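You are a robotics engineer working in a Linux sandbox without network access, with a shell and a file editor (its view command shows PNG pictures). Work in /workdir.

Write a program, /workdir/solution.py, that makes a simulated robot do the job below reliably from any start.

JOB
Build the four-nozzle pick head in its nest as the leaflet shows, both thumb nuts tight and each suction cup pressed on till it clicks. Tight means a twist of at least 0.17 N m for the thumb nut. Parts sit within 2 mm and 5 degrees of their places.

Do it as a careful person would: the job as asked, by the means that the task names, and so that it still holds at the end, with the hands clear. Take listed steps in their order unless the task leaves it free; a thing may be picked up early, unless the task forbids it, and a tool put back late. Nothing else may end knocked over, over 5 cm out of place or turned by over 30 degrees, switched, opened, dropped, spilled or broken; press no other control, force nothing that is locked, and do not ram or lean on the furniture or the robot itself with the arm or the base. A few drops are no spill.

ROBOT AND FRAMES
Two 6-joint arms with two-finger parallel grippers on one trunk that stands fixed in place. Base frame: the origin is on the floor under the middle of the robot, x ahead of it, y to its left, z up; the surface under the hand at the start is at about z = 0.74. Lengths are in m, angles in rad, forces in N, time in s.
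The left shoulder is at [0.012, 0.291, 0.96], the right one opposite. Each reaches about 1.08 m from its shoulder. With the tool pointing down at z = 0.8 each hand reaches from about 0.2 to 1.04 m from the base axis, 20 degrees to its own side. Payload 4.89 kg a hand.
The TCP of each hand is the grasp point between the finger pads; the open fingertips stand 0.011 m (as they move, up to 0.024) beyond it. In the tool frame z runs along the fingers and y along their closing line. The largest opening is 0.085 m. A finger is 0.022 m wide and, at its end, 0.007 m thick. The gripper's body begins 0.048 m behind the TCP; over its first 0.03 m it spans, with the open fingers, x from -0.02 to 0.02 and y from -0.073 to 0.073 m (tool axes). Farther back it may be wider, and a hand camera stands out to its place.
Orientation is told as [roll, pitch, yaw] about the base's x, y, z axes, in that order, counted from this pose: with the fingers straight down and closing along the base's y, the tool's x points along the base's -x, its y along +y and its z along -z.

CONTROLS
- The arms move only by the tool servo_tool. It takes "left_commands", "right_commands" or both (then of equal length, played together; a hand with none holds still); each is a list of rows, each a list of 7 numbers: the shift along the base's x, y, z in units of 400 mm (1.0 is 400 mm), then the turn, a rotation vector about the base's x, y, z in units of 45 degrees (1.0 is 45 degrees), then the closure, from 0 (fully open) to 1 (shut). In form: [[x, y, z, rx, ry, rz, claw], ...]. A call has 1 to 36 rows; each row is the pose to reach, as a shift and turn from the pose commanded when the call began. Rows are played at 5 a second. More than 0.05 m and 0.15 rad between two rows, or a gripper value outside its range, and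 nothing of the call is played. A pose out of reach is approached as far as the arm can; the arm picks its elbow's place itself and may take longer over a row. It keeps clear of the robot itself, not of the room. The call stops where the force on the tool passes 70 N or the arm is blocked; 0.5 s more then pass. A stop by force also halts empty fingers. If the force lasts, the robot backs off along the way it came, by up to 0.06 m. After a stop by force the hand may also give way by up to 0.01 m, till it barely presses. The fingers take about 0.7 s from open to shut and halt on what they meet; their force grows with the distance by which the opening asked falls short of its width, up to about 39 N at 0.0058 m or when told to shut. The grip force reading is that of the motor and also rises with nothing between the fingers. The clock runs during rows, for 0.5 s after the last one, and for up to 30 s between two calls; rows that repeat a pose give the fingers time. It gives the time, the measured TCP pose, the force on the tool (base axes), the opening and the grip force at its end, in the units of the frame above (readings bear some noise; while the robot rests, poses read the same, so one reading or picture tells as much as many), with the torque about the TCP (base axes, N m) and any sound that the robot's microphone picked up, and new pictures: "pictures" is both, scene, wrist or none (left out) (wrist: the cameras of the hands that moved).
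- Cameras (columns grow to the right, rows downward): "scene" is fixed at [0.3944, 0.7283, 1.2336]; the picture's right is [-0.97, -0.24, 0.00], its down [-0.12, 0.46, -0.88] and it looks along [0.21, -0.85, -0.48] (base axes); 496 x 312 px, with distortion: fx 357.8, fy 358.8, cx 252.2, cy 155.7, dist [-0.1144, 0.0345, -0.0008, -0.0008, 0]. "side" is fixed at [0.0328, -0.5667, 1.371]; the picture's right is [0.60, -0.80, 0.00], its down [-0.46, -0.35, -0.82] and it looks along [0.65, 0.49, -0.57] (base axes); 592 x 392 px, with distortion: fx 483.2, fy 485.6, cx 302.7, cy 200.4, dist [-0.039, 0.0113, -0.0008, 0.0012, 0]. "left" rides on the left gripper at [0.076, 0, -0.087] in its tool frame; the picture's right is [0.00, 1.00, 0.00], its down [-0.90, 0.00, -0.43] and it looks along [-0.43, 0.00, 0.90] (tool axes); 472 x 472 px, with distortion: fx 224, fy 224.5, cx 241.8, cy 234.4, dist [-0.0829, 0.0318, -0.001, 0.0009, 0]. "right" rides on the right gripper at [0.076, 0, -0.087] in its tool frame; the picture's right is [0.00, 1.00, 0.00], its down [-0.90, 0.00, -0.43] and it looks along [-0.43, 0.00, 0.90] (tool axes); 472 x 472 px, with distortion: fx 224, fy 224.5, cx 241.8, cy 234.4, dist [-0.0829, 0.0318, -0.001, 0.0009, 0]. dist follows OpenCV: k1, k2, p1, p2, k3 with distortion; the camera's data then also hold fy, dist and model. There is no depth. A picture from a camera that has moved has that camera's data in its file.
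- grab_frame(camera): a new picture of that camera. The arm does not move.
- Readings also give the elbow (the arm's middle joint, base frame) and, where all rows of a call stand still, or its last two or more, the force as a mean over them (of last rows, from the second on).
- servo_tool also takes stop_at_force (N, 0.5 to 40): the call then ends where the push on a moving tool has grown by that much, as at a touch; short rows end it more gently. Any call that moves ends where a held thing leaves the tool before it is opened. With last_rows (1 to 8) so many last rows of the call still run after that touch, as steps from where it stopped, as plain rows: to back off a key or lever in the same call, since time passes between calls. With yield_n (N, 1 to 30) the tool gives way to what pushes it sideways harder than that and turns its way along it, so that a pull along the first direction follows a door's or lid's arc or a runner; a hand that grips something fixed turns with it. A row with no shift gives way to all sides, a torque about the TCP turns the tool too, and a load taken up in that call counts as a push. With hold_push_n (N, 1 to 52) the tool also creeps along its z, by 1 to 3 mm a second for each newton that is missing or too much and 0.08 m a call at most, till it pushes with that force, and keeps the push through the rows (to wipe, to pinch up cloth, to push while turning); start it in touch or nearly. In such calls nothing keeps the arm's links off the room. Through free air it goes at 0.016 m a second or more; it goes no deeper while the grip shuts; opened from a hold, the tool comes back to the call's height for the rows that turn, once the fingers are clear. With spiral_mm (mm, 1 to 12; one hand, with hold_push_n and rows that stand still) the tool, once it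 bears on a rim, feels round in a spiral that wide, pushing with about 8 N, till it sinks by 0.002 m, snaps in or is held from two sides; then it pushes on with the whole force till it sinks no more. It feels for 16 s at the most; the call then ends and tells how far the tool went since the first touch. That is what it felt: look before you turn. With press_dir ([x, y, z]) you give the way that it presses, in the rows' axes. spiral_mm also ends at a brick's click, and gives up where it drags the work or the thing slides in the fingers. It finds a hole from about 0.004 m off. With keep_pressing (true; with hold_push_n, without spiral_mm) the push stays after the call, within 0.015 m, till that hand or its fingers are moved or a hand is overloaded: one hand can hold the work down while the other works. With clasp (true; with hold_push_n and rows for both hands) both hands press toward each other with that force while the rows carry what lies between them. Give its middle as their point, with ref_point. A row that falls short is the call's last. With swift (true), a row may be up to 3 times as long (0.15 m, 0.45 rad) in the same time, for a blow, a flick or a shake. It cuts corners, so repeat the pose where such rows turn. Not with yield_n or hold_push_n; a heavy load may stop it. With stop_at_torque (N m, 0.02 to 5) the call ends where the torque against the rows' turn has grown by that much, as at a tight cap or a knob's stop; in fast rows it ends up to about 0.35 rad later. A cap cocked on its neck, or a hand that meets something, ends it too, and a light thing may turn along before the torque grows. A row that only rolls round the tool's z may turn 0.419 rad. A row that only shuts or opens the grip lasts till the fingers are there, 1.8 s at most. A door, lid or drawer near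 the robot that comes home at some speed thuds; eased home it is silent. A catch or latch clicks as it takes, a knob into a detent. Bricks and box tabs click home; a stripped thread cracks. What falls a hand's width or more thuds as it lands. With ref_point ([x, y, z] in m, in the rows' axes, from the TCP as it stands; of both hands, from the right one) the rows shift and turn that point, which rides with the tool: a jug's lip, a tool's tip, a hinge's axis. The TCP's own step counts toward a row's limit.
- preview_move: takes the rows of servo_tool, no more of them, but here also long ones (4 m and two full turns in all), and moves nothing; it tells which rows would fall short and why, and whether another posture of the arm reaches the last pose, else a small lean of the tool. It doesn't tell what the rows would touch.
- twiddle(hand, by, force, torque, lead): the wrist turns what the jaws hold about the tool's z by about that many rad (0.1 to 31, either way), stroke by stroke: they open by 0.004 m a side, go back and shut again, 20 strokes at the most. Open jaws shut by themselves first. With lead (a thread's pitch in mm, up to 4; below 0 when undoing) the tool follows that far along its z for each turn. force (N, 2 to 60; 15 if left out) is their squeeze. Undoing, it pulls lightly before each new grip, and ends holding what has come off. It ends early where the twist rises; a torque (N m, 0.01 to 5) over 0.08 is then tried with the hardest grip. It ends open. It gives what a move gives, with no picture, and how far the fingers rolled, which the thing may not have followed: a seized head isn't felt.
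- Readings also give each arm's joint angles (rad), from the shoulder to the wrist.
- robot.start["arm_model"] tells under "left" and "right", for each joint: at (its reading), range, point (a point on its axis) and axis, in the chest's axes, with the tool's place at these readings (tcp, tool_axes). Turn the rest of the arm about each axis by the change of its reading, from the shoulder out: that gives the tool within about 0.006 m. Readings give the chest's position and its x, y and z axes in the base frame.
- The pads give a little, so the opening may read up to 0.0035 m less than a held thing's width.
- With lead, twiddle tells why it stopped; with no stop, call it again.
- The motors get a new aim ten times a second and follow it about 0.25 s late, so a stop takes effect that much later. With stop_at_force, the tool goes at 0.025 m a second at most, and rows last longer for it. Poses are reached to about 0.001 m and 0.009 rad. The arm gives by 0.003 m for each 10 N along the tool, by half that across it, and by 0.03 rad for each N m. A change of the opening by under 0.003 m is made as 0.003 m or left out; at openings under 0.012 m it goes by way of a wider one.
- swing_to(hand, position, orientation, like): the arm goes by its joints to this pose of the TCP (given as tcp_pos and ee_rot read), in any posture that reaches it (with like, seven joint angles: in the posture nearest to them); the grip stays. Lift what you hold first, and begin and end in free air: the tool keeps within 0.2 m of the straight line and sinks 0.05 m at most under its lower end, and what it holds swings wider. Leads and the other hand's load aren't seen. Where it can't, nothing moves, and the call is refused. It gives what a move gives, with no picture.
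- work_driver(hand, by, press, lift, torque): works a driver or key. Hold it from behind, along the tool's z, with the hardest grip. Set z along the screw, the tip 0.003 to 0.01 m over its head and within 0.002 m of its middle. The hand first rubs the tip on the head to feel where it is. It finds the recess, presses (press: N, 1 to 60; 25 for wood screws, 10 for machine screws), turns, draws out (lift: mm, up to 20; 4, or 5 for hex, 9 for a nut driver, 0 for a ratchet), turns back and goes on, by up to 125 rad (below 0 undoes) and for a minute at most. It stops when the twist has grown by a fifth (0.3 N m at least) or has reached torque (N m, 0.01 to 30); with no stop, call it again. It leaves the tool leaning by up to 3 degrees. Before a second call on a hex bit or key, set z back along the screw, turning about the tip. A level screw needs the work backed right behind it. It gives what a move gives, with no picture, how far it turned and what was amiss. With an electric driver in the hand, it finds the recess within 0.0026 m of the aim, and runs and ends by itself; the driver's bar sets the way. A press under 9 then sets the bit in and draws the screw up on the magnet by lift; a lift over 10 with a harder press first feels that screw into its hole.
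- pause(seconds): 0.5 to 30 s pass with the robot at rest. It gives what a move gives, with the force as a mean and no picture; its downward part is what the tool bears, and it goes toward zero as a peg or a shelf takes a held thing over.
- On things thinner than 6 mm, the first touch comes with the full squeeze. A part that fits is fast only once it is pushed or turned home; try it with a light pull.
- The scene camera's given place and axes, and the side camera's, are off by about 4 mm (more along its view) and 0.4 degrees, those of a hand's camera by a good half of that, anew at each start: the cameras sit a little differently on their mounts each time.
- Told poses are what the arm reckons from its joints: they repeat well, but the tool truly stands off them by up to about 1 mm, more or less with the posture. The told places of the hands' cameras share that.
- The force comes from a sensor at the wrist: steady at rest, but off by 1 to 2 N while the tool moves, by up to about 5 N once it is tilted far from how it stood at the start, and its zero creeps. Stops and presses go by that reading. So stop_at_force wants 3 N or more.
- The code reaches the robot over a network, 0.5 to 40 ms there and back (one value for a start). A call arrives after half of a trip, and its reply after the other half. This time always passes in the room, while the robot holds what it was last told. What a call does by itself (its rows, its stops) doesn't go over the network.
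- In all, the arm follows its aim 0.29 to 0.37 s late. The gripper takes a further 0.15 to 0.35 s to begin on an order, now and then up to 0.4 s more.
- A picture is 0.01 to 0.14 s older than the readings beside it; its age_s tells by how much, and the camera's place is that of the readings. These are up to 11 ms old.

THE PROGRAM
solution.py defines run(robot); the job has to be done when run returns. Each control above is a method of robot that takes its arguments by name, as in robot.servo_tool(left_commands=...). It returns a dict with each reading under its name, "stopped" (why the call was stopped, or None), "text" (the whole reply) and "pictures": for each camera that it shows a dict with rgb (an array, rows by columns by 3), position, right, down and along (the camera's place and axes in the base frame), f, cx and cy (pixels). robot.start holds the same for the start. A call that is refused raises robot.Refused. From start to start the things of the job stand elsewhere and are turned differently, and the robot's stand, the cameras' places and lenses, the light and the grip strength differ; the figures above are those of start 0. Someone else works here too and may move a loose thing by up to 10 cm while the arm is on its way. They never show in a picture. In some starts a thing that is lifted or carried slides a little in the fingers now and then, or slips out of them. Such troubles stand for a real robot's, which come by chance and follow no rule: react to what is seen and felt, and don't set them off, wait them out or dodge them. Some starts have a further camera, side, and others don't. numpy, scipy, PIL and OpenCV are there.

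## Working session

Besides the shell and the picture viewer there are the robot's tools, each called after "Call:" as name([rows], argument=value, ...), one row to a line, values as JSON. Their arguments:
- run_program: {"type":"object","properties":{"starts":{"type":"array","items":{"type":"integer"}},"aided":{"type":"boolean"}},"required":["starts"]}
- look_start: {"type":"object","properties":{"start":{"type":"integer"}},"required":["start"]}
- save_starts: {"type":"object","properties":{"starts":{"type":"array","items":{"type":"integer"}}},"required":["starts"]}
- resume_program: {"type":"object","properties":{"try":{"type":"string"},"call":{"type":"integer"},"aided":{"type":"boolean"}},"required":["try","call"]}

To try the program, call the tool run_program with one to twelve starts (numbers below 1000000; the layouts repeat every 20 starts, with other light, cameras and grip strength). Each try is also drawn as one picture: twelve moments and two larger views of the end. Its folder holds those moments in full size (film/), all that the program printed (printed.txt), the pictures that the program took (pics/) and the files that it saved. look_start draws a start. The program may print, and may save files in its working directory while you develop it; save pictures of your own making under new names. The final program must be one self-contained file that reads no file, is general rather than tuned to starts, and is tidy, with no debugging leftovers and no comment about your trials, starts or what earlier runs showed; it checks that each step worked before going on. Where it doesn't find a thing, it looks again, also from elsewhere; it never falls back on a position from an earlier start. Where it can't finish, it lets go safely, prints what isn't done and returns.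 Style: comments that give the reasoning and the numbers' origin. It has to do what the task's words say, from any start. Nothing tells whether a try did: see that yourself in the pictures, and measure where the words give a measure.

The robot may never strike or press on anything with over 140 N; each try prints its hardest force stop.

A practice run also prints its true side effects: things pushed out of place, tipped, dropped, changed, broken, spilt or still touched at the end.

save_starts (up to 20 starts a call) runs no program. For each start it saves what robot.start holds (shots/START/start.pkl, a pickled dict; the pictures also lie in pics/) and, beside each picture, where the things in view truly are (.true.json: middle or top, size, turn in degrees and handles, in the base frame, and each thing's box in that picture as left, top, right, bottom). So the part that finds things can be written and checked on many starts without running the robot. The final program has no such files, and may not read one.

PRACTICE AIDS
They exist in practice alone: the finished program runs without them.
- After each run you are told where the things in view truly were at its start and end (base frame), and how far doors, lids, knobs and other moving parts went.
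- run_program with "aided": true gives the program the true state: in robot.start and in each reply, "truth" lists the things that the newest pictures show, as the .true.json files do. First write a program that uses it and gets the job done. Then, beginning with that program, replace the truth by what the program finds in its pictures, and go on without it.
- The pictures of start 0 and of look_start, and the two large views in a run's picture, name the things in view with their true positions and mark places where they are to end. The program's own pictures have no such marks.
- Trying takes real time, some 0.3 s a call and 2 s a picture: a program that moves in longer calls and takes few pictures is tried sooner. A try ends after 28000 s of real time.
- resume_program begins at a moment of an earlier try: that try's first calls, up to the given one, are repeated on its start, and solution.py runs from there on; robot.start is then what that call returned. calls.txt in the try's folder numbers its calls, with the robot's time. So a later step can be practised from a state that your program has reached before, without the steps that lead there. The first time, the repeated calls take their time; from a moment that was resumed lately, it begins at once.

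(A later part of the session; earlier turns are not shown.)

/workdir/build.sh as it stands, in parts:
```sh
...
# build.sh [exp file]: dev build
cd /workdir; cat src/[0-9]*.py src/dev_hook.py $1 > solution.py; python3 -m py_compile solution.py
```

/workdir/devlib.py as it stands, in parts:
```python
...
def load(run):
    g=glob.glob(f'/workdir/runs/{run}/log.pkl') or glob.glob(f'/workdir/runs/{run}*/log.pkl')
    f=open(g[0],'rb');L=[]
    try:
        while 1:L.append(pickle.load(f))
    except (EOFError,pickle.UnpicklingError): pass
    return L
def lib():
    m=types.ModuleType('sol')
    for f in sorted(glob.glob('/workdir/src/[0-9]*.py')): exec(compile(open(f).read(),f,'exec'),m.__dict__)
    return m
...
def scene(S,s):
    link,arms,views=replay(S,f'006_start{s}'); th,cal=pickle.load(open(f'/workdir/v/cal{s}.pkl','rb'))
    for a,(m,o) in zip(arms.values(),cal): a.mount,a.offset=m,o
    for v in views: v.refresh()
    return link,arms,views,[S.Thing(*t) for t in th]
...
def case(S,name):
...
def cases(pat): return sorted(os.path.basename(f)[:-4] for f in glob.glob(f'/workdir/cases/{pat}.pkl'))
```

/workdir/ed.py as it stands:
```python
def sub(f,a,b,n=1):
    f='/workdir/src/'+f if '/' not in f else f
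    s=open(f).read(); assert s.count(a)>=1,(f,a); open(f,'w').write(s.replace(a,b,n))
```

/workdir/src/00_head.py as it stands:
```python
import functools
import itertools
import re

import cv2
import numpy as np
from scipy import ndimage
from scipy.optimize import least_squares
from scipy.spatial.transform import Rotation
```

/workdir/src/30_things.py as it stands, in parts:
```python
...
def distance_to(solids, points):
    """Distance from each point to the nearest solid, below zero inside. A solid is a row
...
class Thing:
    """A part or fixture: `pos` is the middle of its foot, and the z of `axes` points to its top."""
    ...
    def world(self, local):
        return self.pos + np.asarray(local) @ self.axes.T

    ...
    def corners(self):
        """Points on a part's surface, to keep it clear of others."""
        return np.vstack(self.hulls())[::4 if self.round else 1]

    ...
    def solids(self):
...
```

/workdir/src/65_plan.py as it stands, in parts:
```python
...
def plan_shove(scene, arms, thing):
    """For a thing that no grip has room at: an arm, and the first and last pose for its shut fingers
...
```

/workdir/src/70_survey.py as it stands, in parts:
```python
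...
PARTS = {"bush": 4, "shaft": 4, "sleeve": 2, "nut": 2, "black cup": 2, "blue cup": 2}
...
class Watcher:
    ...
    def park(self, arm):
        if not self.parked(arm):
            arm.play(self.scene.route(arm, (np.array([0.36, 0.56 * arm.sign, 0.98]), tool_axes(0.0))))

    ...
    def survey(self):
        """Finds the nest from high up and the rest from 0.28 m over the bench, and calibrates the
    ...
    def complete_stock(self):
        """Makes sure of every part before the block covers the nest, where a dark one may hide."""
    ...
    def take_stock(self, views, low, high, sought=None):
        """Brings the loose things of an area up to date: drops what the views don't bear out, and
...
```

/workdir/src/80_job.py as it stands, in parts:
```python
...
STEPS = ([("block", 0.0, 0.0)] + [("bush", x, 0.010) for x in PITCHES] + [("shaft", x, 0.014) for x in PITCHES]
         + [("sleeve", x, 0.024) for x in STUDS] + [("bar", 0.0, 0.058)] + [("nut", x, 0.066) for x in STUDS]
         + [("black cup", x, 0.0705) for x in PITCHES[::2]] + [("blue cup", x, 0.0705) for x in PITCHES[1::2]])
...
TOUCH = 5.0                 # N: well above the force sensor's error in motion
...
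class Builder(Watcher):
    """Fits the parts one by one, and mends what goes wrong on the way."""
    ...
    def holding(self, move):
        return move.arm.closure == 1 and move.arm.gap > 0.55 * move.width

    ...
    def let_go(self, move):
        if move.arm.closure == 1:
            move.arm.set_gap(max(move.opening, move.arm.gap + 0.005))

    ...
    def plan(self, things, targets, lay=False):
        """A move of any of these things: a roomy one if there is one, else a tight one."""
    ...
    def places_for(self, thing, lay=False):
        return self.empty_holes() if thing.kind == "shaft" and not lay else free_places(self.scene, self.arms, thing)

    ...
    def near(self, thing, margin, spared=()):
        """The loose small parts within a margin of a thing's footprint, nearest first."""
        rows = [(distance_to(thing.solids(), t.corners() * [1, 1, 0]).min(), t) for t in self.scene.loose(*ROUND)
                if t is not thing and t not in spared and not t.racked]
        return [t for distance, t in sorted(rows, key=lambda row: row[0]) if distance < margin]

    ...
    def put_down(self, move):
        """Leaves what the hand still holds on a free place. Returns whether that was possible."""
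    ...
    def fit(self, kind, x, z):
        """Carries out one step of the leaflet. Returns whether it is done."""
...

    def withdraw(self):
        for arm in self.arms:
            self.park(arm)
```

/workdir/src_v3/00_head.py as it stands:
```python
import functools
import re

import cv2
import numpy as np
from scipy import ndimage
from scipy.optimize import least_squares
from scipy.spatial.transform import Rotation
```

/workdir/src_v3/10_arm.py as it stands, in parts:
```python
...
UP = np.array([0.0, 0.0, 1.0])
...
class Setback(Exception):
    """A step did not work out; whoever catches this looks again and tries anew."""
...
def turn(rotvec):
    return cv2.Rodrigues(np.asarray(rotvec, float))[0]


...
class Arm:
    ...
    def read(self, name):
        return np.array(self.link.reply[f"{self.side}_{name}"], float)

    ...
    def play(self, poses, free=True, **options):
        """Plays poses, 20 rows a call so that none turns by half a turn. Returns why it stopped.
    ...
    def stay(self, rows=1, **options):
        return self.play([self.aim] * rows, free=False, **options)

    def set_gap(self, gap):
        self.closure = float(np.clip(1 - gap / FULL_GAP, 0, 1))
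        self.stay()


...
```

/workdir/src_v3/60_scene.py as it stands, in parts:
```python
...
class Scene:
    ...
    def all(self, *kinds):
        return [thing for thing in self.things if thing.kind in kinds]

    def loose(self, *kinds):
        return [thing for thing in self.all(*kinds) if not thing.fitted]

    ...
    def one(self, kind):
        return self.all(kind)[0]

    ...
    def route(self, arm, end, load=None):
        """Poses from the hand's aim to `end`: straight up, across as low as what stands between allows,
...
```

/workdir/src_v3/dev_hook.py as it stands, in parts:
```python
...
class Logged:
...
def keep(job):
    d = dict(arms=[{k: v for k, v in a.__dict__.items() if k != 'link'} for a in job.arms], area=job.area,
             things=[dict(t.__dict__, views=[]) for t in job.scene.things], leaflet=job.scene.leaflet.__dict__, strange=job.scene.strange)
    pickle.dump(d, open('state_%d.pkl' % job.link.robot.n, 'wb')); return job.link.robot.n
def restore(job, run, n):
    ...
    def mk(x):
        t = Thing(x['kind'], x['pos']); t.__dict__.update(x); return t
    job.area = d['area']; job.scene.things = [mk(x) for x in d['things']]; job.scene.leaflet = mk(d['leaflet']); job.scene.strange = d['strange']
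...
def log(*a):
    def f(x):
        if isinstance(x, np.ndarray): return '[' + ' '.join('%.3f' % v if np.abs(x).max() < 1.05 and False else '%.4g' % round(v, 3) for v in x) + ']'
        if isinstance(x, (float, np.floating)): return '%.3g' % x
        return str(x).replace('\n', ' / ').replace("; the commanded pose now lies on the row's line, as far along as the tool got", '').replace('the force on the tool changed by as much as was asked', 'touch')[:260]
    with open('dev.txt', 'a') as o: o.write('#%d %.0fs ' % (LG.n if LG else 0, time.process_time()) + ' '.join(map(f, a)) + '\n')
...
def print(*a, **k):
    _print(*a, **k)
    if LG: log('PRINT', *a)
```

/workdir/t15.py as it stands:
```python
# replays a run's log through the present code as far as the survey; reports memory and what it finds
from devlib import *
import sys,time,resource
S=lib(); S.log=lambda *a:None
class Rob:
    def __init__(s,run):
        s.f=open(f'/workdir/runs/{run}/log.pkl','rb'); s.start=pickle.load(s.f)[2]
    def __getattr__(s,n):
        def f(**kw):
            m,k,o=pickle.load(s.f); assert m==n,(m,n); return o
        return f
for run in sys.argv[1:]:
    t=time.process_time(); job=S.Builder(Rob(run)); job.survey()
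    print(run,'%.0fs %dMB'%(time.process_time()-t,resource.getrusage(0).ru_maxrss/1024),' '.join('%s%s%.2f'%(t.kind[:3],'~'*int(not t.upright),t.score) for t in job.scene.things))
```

```bash
cd /workdir && cat > t30.py <<'E'
# planner on drop cases: what would be done next, with ideal execution
from devlib import *
import time,sys
S=lib()
for n in cases(sys.argv[1]):
    job,vs,x=case(S,n); p=x['place']; sc=job.scene; t=time.process_time(); kind=x['kind']
    if kind=='block': sc.things.remove(sc.one('block'))
    old=list(sc.things); real=job.missing
    job.missing=lambda k:(S.PARTS.get(k,1)-len(sc.all(k))) if k==kind or k not in('shaft','nut','blue cup','bar') else 0
    job.take_stock(vs,p[:2]-.15,p[:2]+.15,kind)
    new=[th for th in sc.things if th not in old and th.kind==kind]
    if not new: print(n,'none'); continue
    out=[]; t1=time.process_time()
    for th in sc.loose(kind):
        if th is not new[0]: sc.things.remove(th)
    nest=sc.one('nest')
    if kind!='block':
        b=sc.one('block'); b.pos=nest.world(S.UP*S.NEST_FLOOR); b.axes=nest.axes; b.fitted=True
    def insp(t): t.views=[1]
    def pick(m): sc.things.remove(m.thing)
    def deliver(m):
        m.target.score=1; t1=np.degrees(np.arcsin(-m.grip[1][2,0])); t2=np.degrees(np.arcsin(-m.axes[2,0])); b1=np.degrees(np.arcsin(m.grip[1][2,1])); b2=np.degrees(np.arcsin(m.axes[2,1]))
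        tg=m.target
        if not tg.round and not tg.upright: tg=S.Thing(tg.kind,np.append(tg.middle[:2],S.BENCH),S.turn(S.UP*tg.yaw)); tg.score=1
        sc.things.append(tg)
        out.append('%s%s:%s(%d>%d b%d>%d w%d%s)%s'%('' if m.target.fitted else '*',m.thing.kind[:3],m.arm.side[0],round(t1),round(t2),round(b1),round(b2),m.width*1000,'' if m.target.upright else ' lay','!' if m.opening-m.width<0.008 else ''))
    def search(*a): raise SystemExit('search')
    def shove(th): 
        pl=S.plan_shove(sc,job.arms,th); raise SystemExit('shove %s'%(pl and ((pl[2][0]-pl[1][0])*1000).round(),))
    job.inspect,job.pick,job.deliver,job.search,job.search_all,job.shove=insp,pick,deliver,search,search,shove
    step=[s for s in S.STEPS if s[0]==kind][0]
    try: r=job.fit(*step)
    except SystemExit as e: r=e
    th=new[0]
    print(n,'z%.0f t%.0f s%.2f'%((th.middle[2]-.74)*1000,np.degrees(np.arccos(th.axis[2])),th.score),r,' '.join(out),'%.0f+%.0fs'%(t1-t,time.process_time()-t1))
E
export OMP_NUM_THREADS=1 OPENBLAS_NUM_THREADS=1; (python3 t30.py 'shaft_*' > v/o1.txt 2>&1 & python3 t30.py '[bn]*' > v/o2.txt 2>&1; wait); cat v/o1.txt v/o2.txt
```

```text
Traceback (most recent call last):
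  File "/workdir/t30.py", line 32, in <module>
    try: r=job.fit(*step)
           ~~~~~~~^^^^^^^
  File "/workdir/src/80_job.py", line 315, in fit
    self.advance(goal)
    ~~~~~~~~~~~~^^^^^^
  File "/workdir/src/80_job.py", line 263, in advance
    return self.set_aside(parts[0])
           ~~~~~~~~~~~~~~^^^^^^^^^^
  File "/workdir/src/80_job.py", line 221, in set_aside
    for lay in [False] * (thing.kind != "shaft" or thing.ready) + [True] * (thing.round and not thing.upright):
               ~~~~~~~~^~~~~~~~~~~~~~~~~~~~~~~~~~~~~~~~~~~~~~~~
TypeError: can't multiply sequence by non-int of type 'numpy.bool'
bar_41_139 z4 t0 s0.93 shove None *bus:l(9>7 b0>0 w16 lay) 11+38s
bar_44_142 z12 t5 s0.87 shove None  0+4s
bar_47_142 z4 t0 s0.95 True bar:l(0>0 b0>0 w26) 1+0s
bar_52_142 z4 t0 s0.91 shove None *sle:r(0>0 b0>0 w14) 1+7s
bar_56_142 z4 t0 s0.85 True bar:r(0>0 b0>0 w26) 0+0s
bar_57_139 z4 t0 s0.80 True bar:l(0>0 b0>0 w26) 0+0s
bar_58_130 z19 t10 s0.82 shove None  11+12s
bar_65_143 z4 t0 s0.96 shove None  1+4s
block_41_153 z26 t90 s0.62 True *bla:l(22>-38 b0>0 w20) *blo:l(0>0 b0>-48 w24 lay) blo:l(0>0 b0>0 w34) 16+2s
block_44_156 z18 t90 s0.66 True *bus:l(0>0 b0>0 w16) *blo:l(0>0 b0>48 w24 lay) blo:l(0>0 b0>0 w34) 5+3s
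block_47_156 z12 t0 s0.94 True blo:l(0>0 b0>0 w34) 0+0s
block_52_156 z12 t0 s0.94 True *bus:r(0>0 b0>0 w16) blo:r(0>0 b0>0 w34) 1+0s
block_56_156 z31 t23 s0.65 True *blo:r(-1>1 b-23>0 w34) blo:r(0>0 b0>0 w34) 4+4s
block_58_144 z33 t44 s0.66 shove [  5. -24.   0.] *bus:l(0>0 b0>0 w16) 13+12s
block_65_157 z12 t0 s0.91 True *bus:r(0>0 b0>0 w16) blo:r(0>0 b0>0 w34) 1+0s
bluecup_41_125 z11 t0 s0.91 shove None *bus:l(9>7 b0>0 w16 lay) 0+38s
bluecup_44_127 z8 t84 s0.65 True *blu:r(0>0 b0>0 w21 lay) *blu:r(42>-42 b0>0 w16) blu:r(0>0 b0>0 w16) 1+1s
bluecup_47_127 z8 t85 s0.79 True *blu:r(42>-42 b0>0 w16) blu:r(0>0 b0>0 w16) 1+0s
bluecup_52_128 z20 t0 s0.91 True blu:r(0>0 b0>0 w16) 0+0s
bluecup_56_128 z17 t86 s0.88 True *blu:r(0>0 b0>0 w21 lay) *blu:r(-43>43 b0>0 w16) blu:r(0>0 b0>0 w16) 1+1s
bluecup_57_125 z7 t87 s0.71 True *blu:l(0>0 b0>0 w21 lay) *blu:l(44>-44 b0>0 w16) blu:l(0>0 b0>0 w16) 1+1s
bluecup_58_116 z11 t180 s0.92 True *blu:r(-45>45 b0>0 w16 lay) *blu:r(-45>45 b0>0 w16) blu:r(0>0 b0>0 w16) 2+1s
bluecup_65_129 z8 t86 s0.79 True *blu:r(-8>-8 b0>0 w21 lay) *blu:r(-43>43 b0>0 w16) blu:r(0>0 b0>0 w16) 1+3s
nut_41_111 z19 t17 s0.56 shove None *bus:l(9>7 b0>0 w16 lay) *sle:l(0>0 b0>0 w14) 94+10s
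nut_44_113 z7 t0 s0.76 True nut:r(0>0 b0>0 w24) 0+0s
nut_47_111 z17 t180 s0.66 shove None  1+2s
nut_52_113 z22 t90 s0.62 shove None *sle:r(0>0 b0>0 w14) 25+13s
nut_56_114 z7 t0 s0.73 True nut:r(0>0 b0>0 w24) 0+0s
nut_57_111 z7 t0 s0.74 True nut:l(0>0 b0>0 w24) 0+1s
nut_65_115 z7 t180 s0.84 True *nut:r(-53>37 b0>0 w24 lay) *nut:r(-45>45 b0>0 w24) nut:r(0>0 b0>0 w24) 2+1s
```

```bash
cd /workdir && python3 - <<'E'
from ed import sub
sub('80_job.py','''        for lay in [False] * (thing.kind != "shaft" or thing.ready) + [True] * (thing.round and not thing.upright):
            places = self.places_for(thing, lay)
            move = places and self.plan([thing], places, lay)
''','''        for lay in (False, True):
            possible = thing.round and not thing.upright if lay else thing.kind != "shaft" or thing.ready
            places = possible and self.places_for(thing, lay)
            move = places and self.plan([thing], places, lay)
''')
sub('./t30.py','''b.fitted=True
''','''b.fitted=True
        for th in job.near(b,0.004):
            if th is not new[0]: sc.things.remove(th)
        if new[0] in job.near(b,0.0) or (kind=='bar' and S.distance_to(b.solids(),new[0].corners()).min()<0.003): print(n,'(in nest)'); continue
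''')
E
export OMP_NUM_THREADS=1 OPENBLAS_NUM_THREADS=1; (python3 t30.py 'shaft_*' > v/o1.txt 2>&1 & (python3 t30.py 'bar*';python3 t30.py 'nut*'; python3 t30.py 'bluecup_41*') > v/o2.txt 2>&1; wait); cat v/o1.txt v/o2.txt
```

```text
shaft_41_055 z7 t90 s0.48 True *sha:l(8>8 b0>0 w8 lay) *sha:l(-45>45 b0>0 w8) sha:l(0>0 b0>0 w8) 12+0s
shaft_41_069 (in nest)
shaft_41_083 (in nest)
shaft_41_097 (in nest)
shaft_44_055 (in nest)
shaft_44_069 (in nest)
shaft_44_083 (in nest)
shaft_44_097 (in nest)
shaft_47_055 z7 t90 s0.66 True *sha:l(0>0 b0>0 w8 lay) *sha:l(-37>53 b0>0 w8) sha:l(0>0 b0>0 w8) 1+0s
shaft_47_069 z7 t90 s0.69 True *sha:l(0>0 b0>0 w8 lay) *sha:l(-37>53 b0>0 w8) sha:l(0>0 b0>0 w8) 7+0s
shaft_47_083 (in nest)
shaft_47_097 z7 t90 s0.62 True *sha:l(0>0 b0>0 w15 lay) *sha:l(-37>53 b0>0 w8) sha:l(0>0 b0>0 w8) 11+0s
shaft_52_055 z7 t90 s0.60 True *sha:l(0>0 b0>0 w8 lay) *sha:l(-45>45 b0>0 w8) sha:l(0>0 b0>0 w8) 2+0s
shaft_52_069 z7 t90 s0.53 True *sha:l(0>0 b0>0 w15 lay) *sha:l(-45>45 b0>0 w8) sha:l(0>0 b0>0 w8) 7+0s
shaft_52_083 z7 t90 s0.65 True *sha:l(-45>45 b0>0 w8)! sha:l(0>0 b0>0 w8) 6+0s
shaft_52_097 z7 t90 s0.61 True *sha:l(-45>45 b0>0 w8)! sha:l(0>0 b0>0 w8) 11+0s
shaft_56_055 z37 t0 s0.63 True sha:l(0>0 b0>0 w8) 0+0s
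shaft_56_069 z37 t0 s0.60 True sha:l(0>0 b0>0 w8) 3+0s
shaft_56_083 z37 t0 s0.62 True sha:l(0>0 b0>0 w8) 7+0s
shaft_56_097 z37 t0 s0.53 True sha:l(0>0 b0>0 w8) 3+0s
shaft_57_055 z20 t76 s0.41 True *sha:l(-8>-8 b0>0 w66 lay) *sha:l(7>-7 b0>0 w8 lay) *sha:l(-45>45 b0>0 w8) sha:l(0>0 b0>0 w8) 11+1s
shaft_57_069 (in nest)
shaft_57_083 (in nest)
shaft_57_097 (in nest)
shaft_58_055 z8 t84 s0.46 True *bus:l(0>0 b0>0 w16) *sha:l(3>-3 b0>0 w15 lay) *sha:l(-45>45 b0>0 w8) sha:l(0>0 b0>0 w8) 12+7s
shaft_58_069 z7 t90 s0.74 True *sha:l(-37>53 b0>0 w8)! sha:l(0>0 b0>0 w8) 9+0s
shaft_58_083 z11 t77 s0.67 True *sha:l(-51>-39 b0>0 w8 lay)! *sha:l(45>-45 b0>0 w8) sha:l(0>0 b0>0 w8) 10+2s
shaft_58_097 z7 t90 s0.62 True *sha:l(8>8 b0>0 w66 lay) *sha:l(-45>45 b0>0 w8) sha:l(0>0 b0>0 w8) 12+1s
shaft_65_055 z7 t90 s0.73 True *sha:l(45>-45 b0>0 w8) sha:l(0>0 b0>0 w8) 2+0s
shaft_65_070 (in nest)
shaft_65_084 z7 t90 s0.68 True *sha:l(45>-45 b0>0 w8) sha:l(0>0 b0>0 w8) 10+0s
shaft_65_098 (in nest)
bar_41_139 z4 t0 s0.93 True *bar:l(0>0 b0>0 w26) bar:l(0>0 b0>0 w26) 12+4s
bar_44_142 z12 t5 s0.87 True *bar:l(3>-3 b0>0 w26) bar:l(0>0 b0>0 w26) 0+2s
bar_47_142 z4 t0 s0.95 True bar:l(0>0 b0>0 w26) 1+0s
bar_52_142 z4 t0 s0.91 True bar:r(0>0 b0>0 w26) 1+0s
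bar_56_142 z4 t0 s0.85 True bar:r(0>0 b0>0 w26) 0+0s
bar_57_139 z4 t0 s0.80 True bar:l(0>0 b0>0 w26) 0+0s
bar_58_130 z19 t10 s0.82 True *bar:r(5>-5 b0>0 w26) bar:r(0>0 b0>0 w26) 12+2s
bar_65_143 z4 t0 s0.96 True bar:r(0>0 b0>0 w26) 1+0s
nut_41_111 (in nest)
nut_44_113 z7 t0 s0.76 True nut:r(0>0 b0>0 w24) 0+0s
nut_47_111 (in nest)
nut_52_113 (in nest)
nut_56_114 z7 t0 s0.73 True nut:r(0>0 b0>0 w24) 0+0s
nut_57_111 z7 t0 s0.74 True nut:l(0>0 b0>0 w24) 0+1s
nut_65_115 z7 t180 s0.84 True *nut:r(-53>37 b0>0 w24 lay) *nut:r(-45>45 b0>0 w24) nut:r(0>0 b0>0 w24) 2+1s
bluecup_41_125 z11 t0 s0.91 True blu:l(0>0 b0>0 w16) 0+0s
```

```bash
cd /workdir && cat ed.py && python3 - <<'E'
from ed import sub
sub('80_job.py','''    def withdraw(self):
        for arm in self.arms:
            self.park(arm)
''','''    def withdraw(self):
        """Takes both hands away. What one still holds is first put down, if need be where it came from."""
        move = self.under_way
        if move and self.holding(move):
            with contextlib.suppress(Setback):
                self.put_down(move)
        if move and self.holding(move):
            move.arm.play(self.scene.route(move.arm, (move.grip[0] + UP * 0.03, move.grip[1]), move.load))
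            move.arm.move(*move.grip, stop_at_force=TOUCH)
        if move:
            self.let_go(move)
        for arm in self.arms:
            self.park(arm)


def run(robot):
    job, steps = Builder(robot), list(STEPS)
    try:
        job.survey()
        job.complete_stock()
        while steps and job.fit(*steps[0]):
            steps.pop(0)
    except (Setback, robot.Refused) as trouble:
        print(f"Giving up: {trouble}")
    job.withdraw()
    print("Not fitted: " + ", ".join(kind for kind, _, _ in steps) if steps else "The pick head is built.")
''')
sub('00_head.py','import functools','import contextlib\nimport functools')
s=open('src/dev_hook.py').read()
s=s.replace("t = Thing(x['kind'], x['pos']); t.__dict__.update(x); return t","t = Thing(x['kind'], x['pos']); t.racked = x['kind'] == 'shaft' and x['axes'][2, 2] > .96 and not x['fitted']; t.__dict__.update(x); return t")
open('src/dev_hook.py','w').write(s)
E
cat > main_dev.py <<'E'
def sabotage(chances, seed):
    rng = np.random.default_rng(seed); count = {}; real = Builder.go
    def go(job, arm, pose, load=None):
        if load is not None and rng.random() < chances.get(load.kind, 0) and count.get(load.kind, 0) < chances.get('max', 2):
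            count[load.kind] = count.get(load.kind, 0) + 1
            job.park(job.arms[arm is job.arms[0]])
            poses = job.scene.route(arm, pose, load); k = rng.integers(2, len(poses) + 1)
            if rng.random() < 0.6: k = min(k, rng.integers(2, 9))
            arm.play(poses[:k]); arm.set_gap(arm.gap + 0.014); arm.stay(3)
            log('SABOTAGE', load.kind, k, len(poses), arm.pos)
            arm.set_gap(0.0)
            if arm.gap > 0.004: log('still held', arm.gap)
            raise Setback('sabotage')
        return real(job, arm, pose, load)
    Builder.go = go
_fit, _run = Builder.fit, run
def fit(job, *step):
    log('==== STEP', [s[:2] for s in STEPS].index(step[:2]), step[0], keep(job))
    if step[0] == 'block': log('stock', *['%s %.2f' % (t.kind[:3], t.score) for t in job.scene.things])
    return _fit(job, *step)
Builder.fit = fit
def run(robot):
    start = int(re.findall(r'start(\d+)', os.getcwd())[0])
    if 1000 <= start < 2000: sabotage({'block': .5, 'bar': .5, 'shaft': .3, 'nut': .3, 'blue cup': .3, 'black cup': .3, 'bush': .15, 'sleeve': .3, 'max': 1}, start)
    _run(Logged(robot))
    log('cpu %.0f' % time.process_time())
E
./build.sh main_dev.py
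```

```text
def sub(f,a,b,n=1):
    f='/workdir/src/'+f if '/' not in f else f
    s=open(f).read(); assert s.count(a)>=1,(f,a); open(f,'w').write(s.replace(a,b,n))
```

```bash
cd /workdir && export OMP_NUM_THREADS=1 OPENBLAS_NUM_THREADS=1; (python3 t15.py 014_start22 014_start27 014_start30 014_start33 014_start35 014_start36 > v/o1.txt 2>&1 & python3 t15.py 014_start1009 014_start1011 014_start1012 014_start1017 014_start1018 014_start1019 > v/o2.txt 2>&1; wait); cat v/o1.txt v/o2.txt; free -m
```

```text
014_start22 13s 261MB nes0.63 rac0.96 sha0.82 blo0.93 bar0.92 sha0.68 sha0.68 sha0.65 sha0.66 bla0.91 blu0.90 nut0.90 nut0.88 blu0.88 bus0.85 sle0.84 bus0.83 bus0.80 bla~0.79 bus0.77 sle0.74
014_start27 12s 263MB nes0.55 rac0.99 sha0.91 blo0.94 bar0.90 sha0.74 sha0.69 sha0.71 sha0.67 bla0.96 blu0.94 bla0.93 blu0.91 nut0.87 sle0.87 bus0.86 sle0.85 nut0.85 bus0.84 bus0.81 bus0.79
014_start30 14s 263MB nes0.55 sha0.93 rac0.94 blo0.93 bar0.96 sha0.76 sha0.69 sha0.73 sha0.66 nut0.95 bla0.92 nut~0.92 sle0.91 blu0.91 sle0.90 blu0.90 bus0.88 bus0.87 bus0.85 bus0.85 bla0.74
014_start33 13s 263MB nes0.64 rac0.99 sha0.93 blo0.93 bar0.96 sha0.68 sha0.69 sha0.66 sha0.63 nut0.94 sle0.93 blu0.92 bla0.91 nut0.90 sle0.88 bus0.88 bla0.86 bus0.86 bus0.80 bus0.80 blu0.69
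014_start35 12s 264MB nes0.50 sha0.93 rac0.94 blo0.87 bar0.86 sha0.74 sha0.75 sha0.71 sha0.68 sle0.90 blu0.90 bla0.88 nut0.87 bla0.87 nut~0.86 bus~0.86 blu~0.84 bus0.84 bus0.78 bus0.76 sle0.75
014_start36 12s 264MB nes0.56 sha0.91 rac0.98 blo0.93 bar0.94 sha0.73 sha0.72 sha0.73 sha0.70 bla0.96 sle0.94 bla0.94 sle0.93 nut0.92 blu0.91 nut~0.91 blu0.90 bus0.84 bus0.84 bus0.83 bus0.77
014_start1009 11s 261MB nes0.61 rac0.98 sha0.87 blo0.93 bar0.96 sha0.76 sha0.70 sha0.73 sha0.70 bla0.97 bla0.95 blu0.91 nut0.90 sle0.89 blu0.89 sle0.88 nut0.87 bus0.85 bus0.81 bus0.81 bus0.75
014_start1011 12s 262MB nes0.63 sha0.89 rac0.97 blo0.92 bar0.94 sha0.77 sha0.73 sha0.70 sha0.66 blu0.91 nut0.91 bla0.90 sle0.89 nut0.88 blu0.88 sle0.87 bus0.86 bla0.84 bus0.82 bus0.81 bus0.80
014_start1012 13s 263MB nes0.56 rac0.98 sha0.91 blo0.95 bar0.95 sha0.76 sha0.74 sha0.72 sha0.69 bla0.97 bla0.96 nut0.92 blu0.92 blu0.92 nut0.90 sle0.89 sle0.88 bus0.86 bus0.83 bus0.78 bus0.73
014_start1017 13s 263MB nes0.49 rac0.94 sha0.89 blo0.94 bar0.95 sha0.70 sha0.70 sha0.67 sha0.64 bla0.94 nut0.93 nut0.93 bla0.92 sle0.90 bus0.89 blu0.89 bus0.87 sle0.87 bus0.86 bus0.79 blu0.72
014_start1018 22s 263MB nes0.61 rac0.94 sha0.86 blo0.93 bar0.89 sha0.69 sha0.62 sha0.67 sha0.68 nut0.91 blu0.89 sle0.89 blu0.89 bla0.89 nut0.88 sle0.85 bus0.84 bus0.77 bus0.76 bus0.74 bla0.52
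014_start1019 16s 263MB nes0.57 rac0.97 sha0.88 blo0.94 bar0.88 sha0.76 sha0.68 sha0.71 sha0.69 bla0.98 nut0.96 nut0.93 blu0.92 sle0.92 sle0.90 blu0.89 bus0.88 bus0.88 bus0.86 bla0.85 bus0.84
               total        used        free      shared  buff/cache   available
Mem:            3984         361        2985          13         866        3623
Swap:              0           0           0
```

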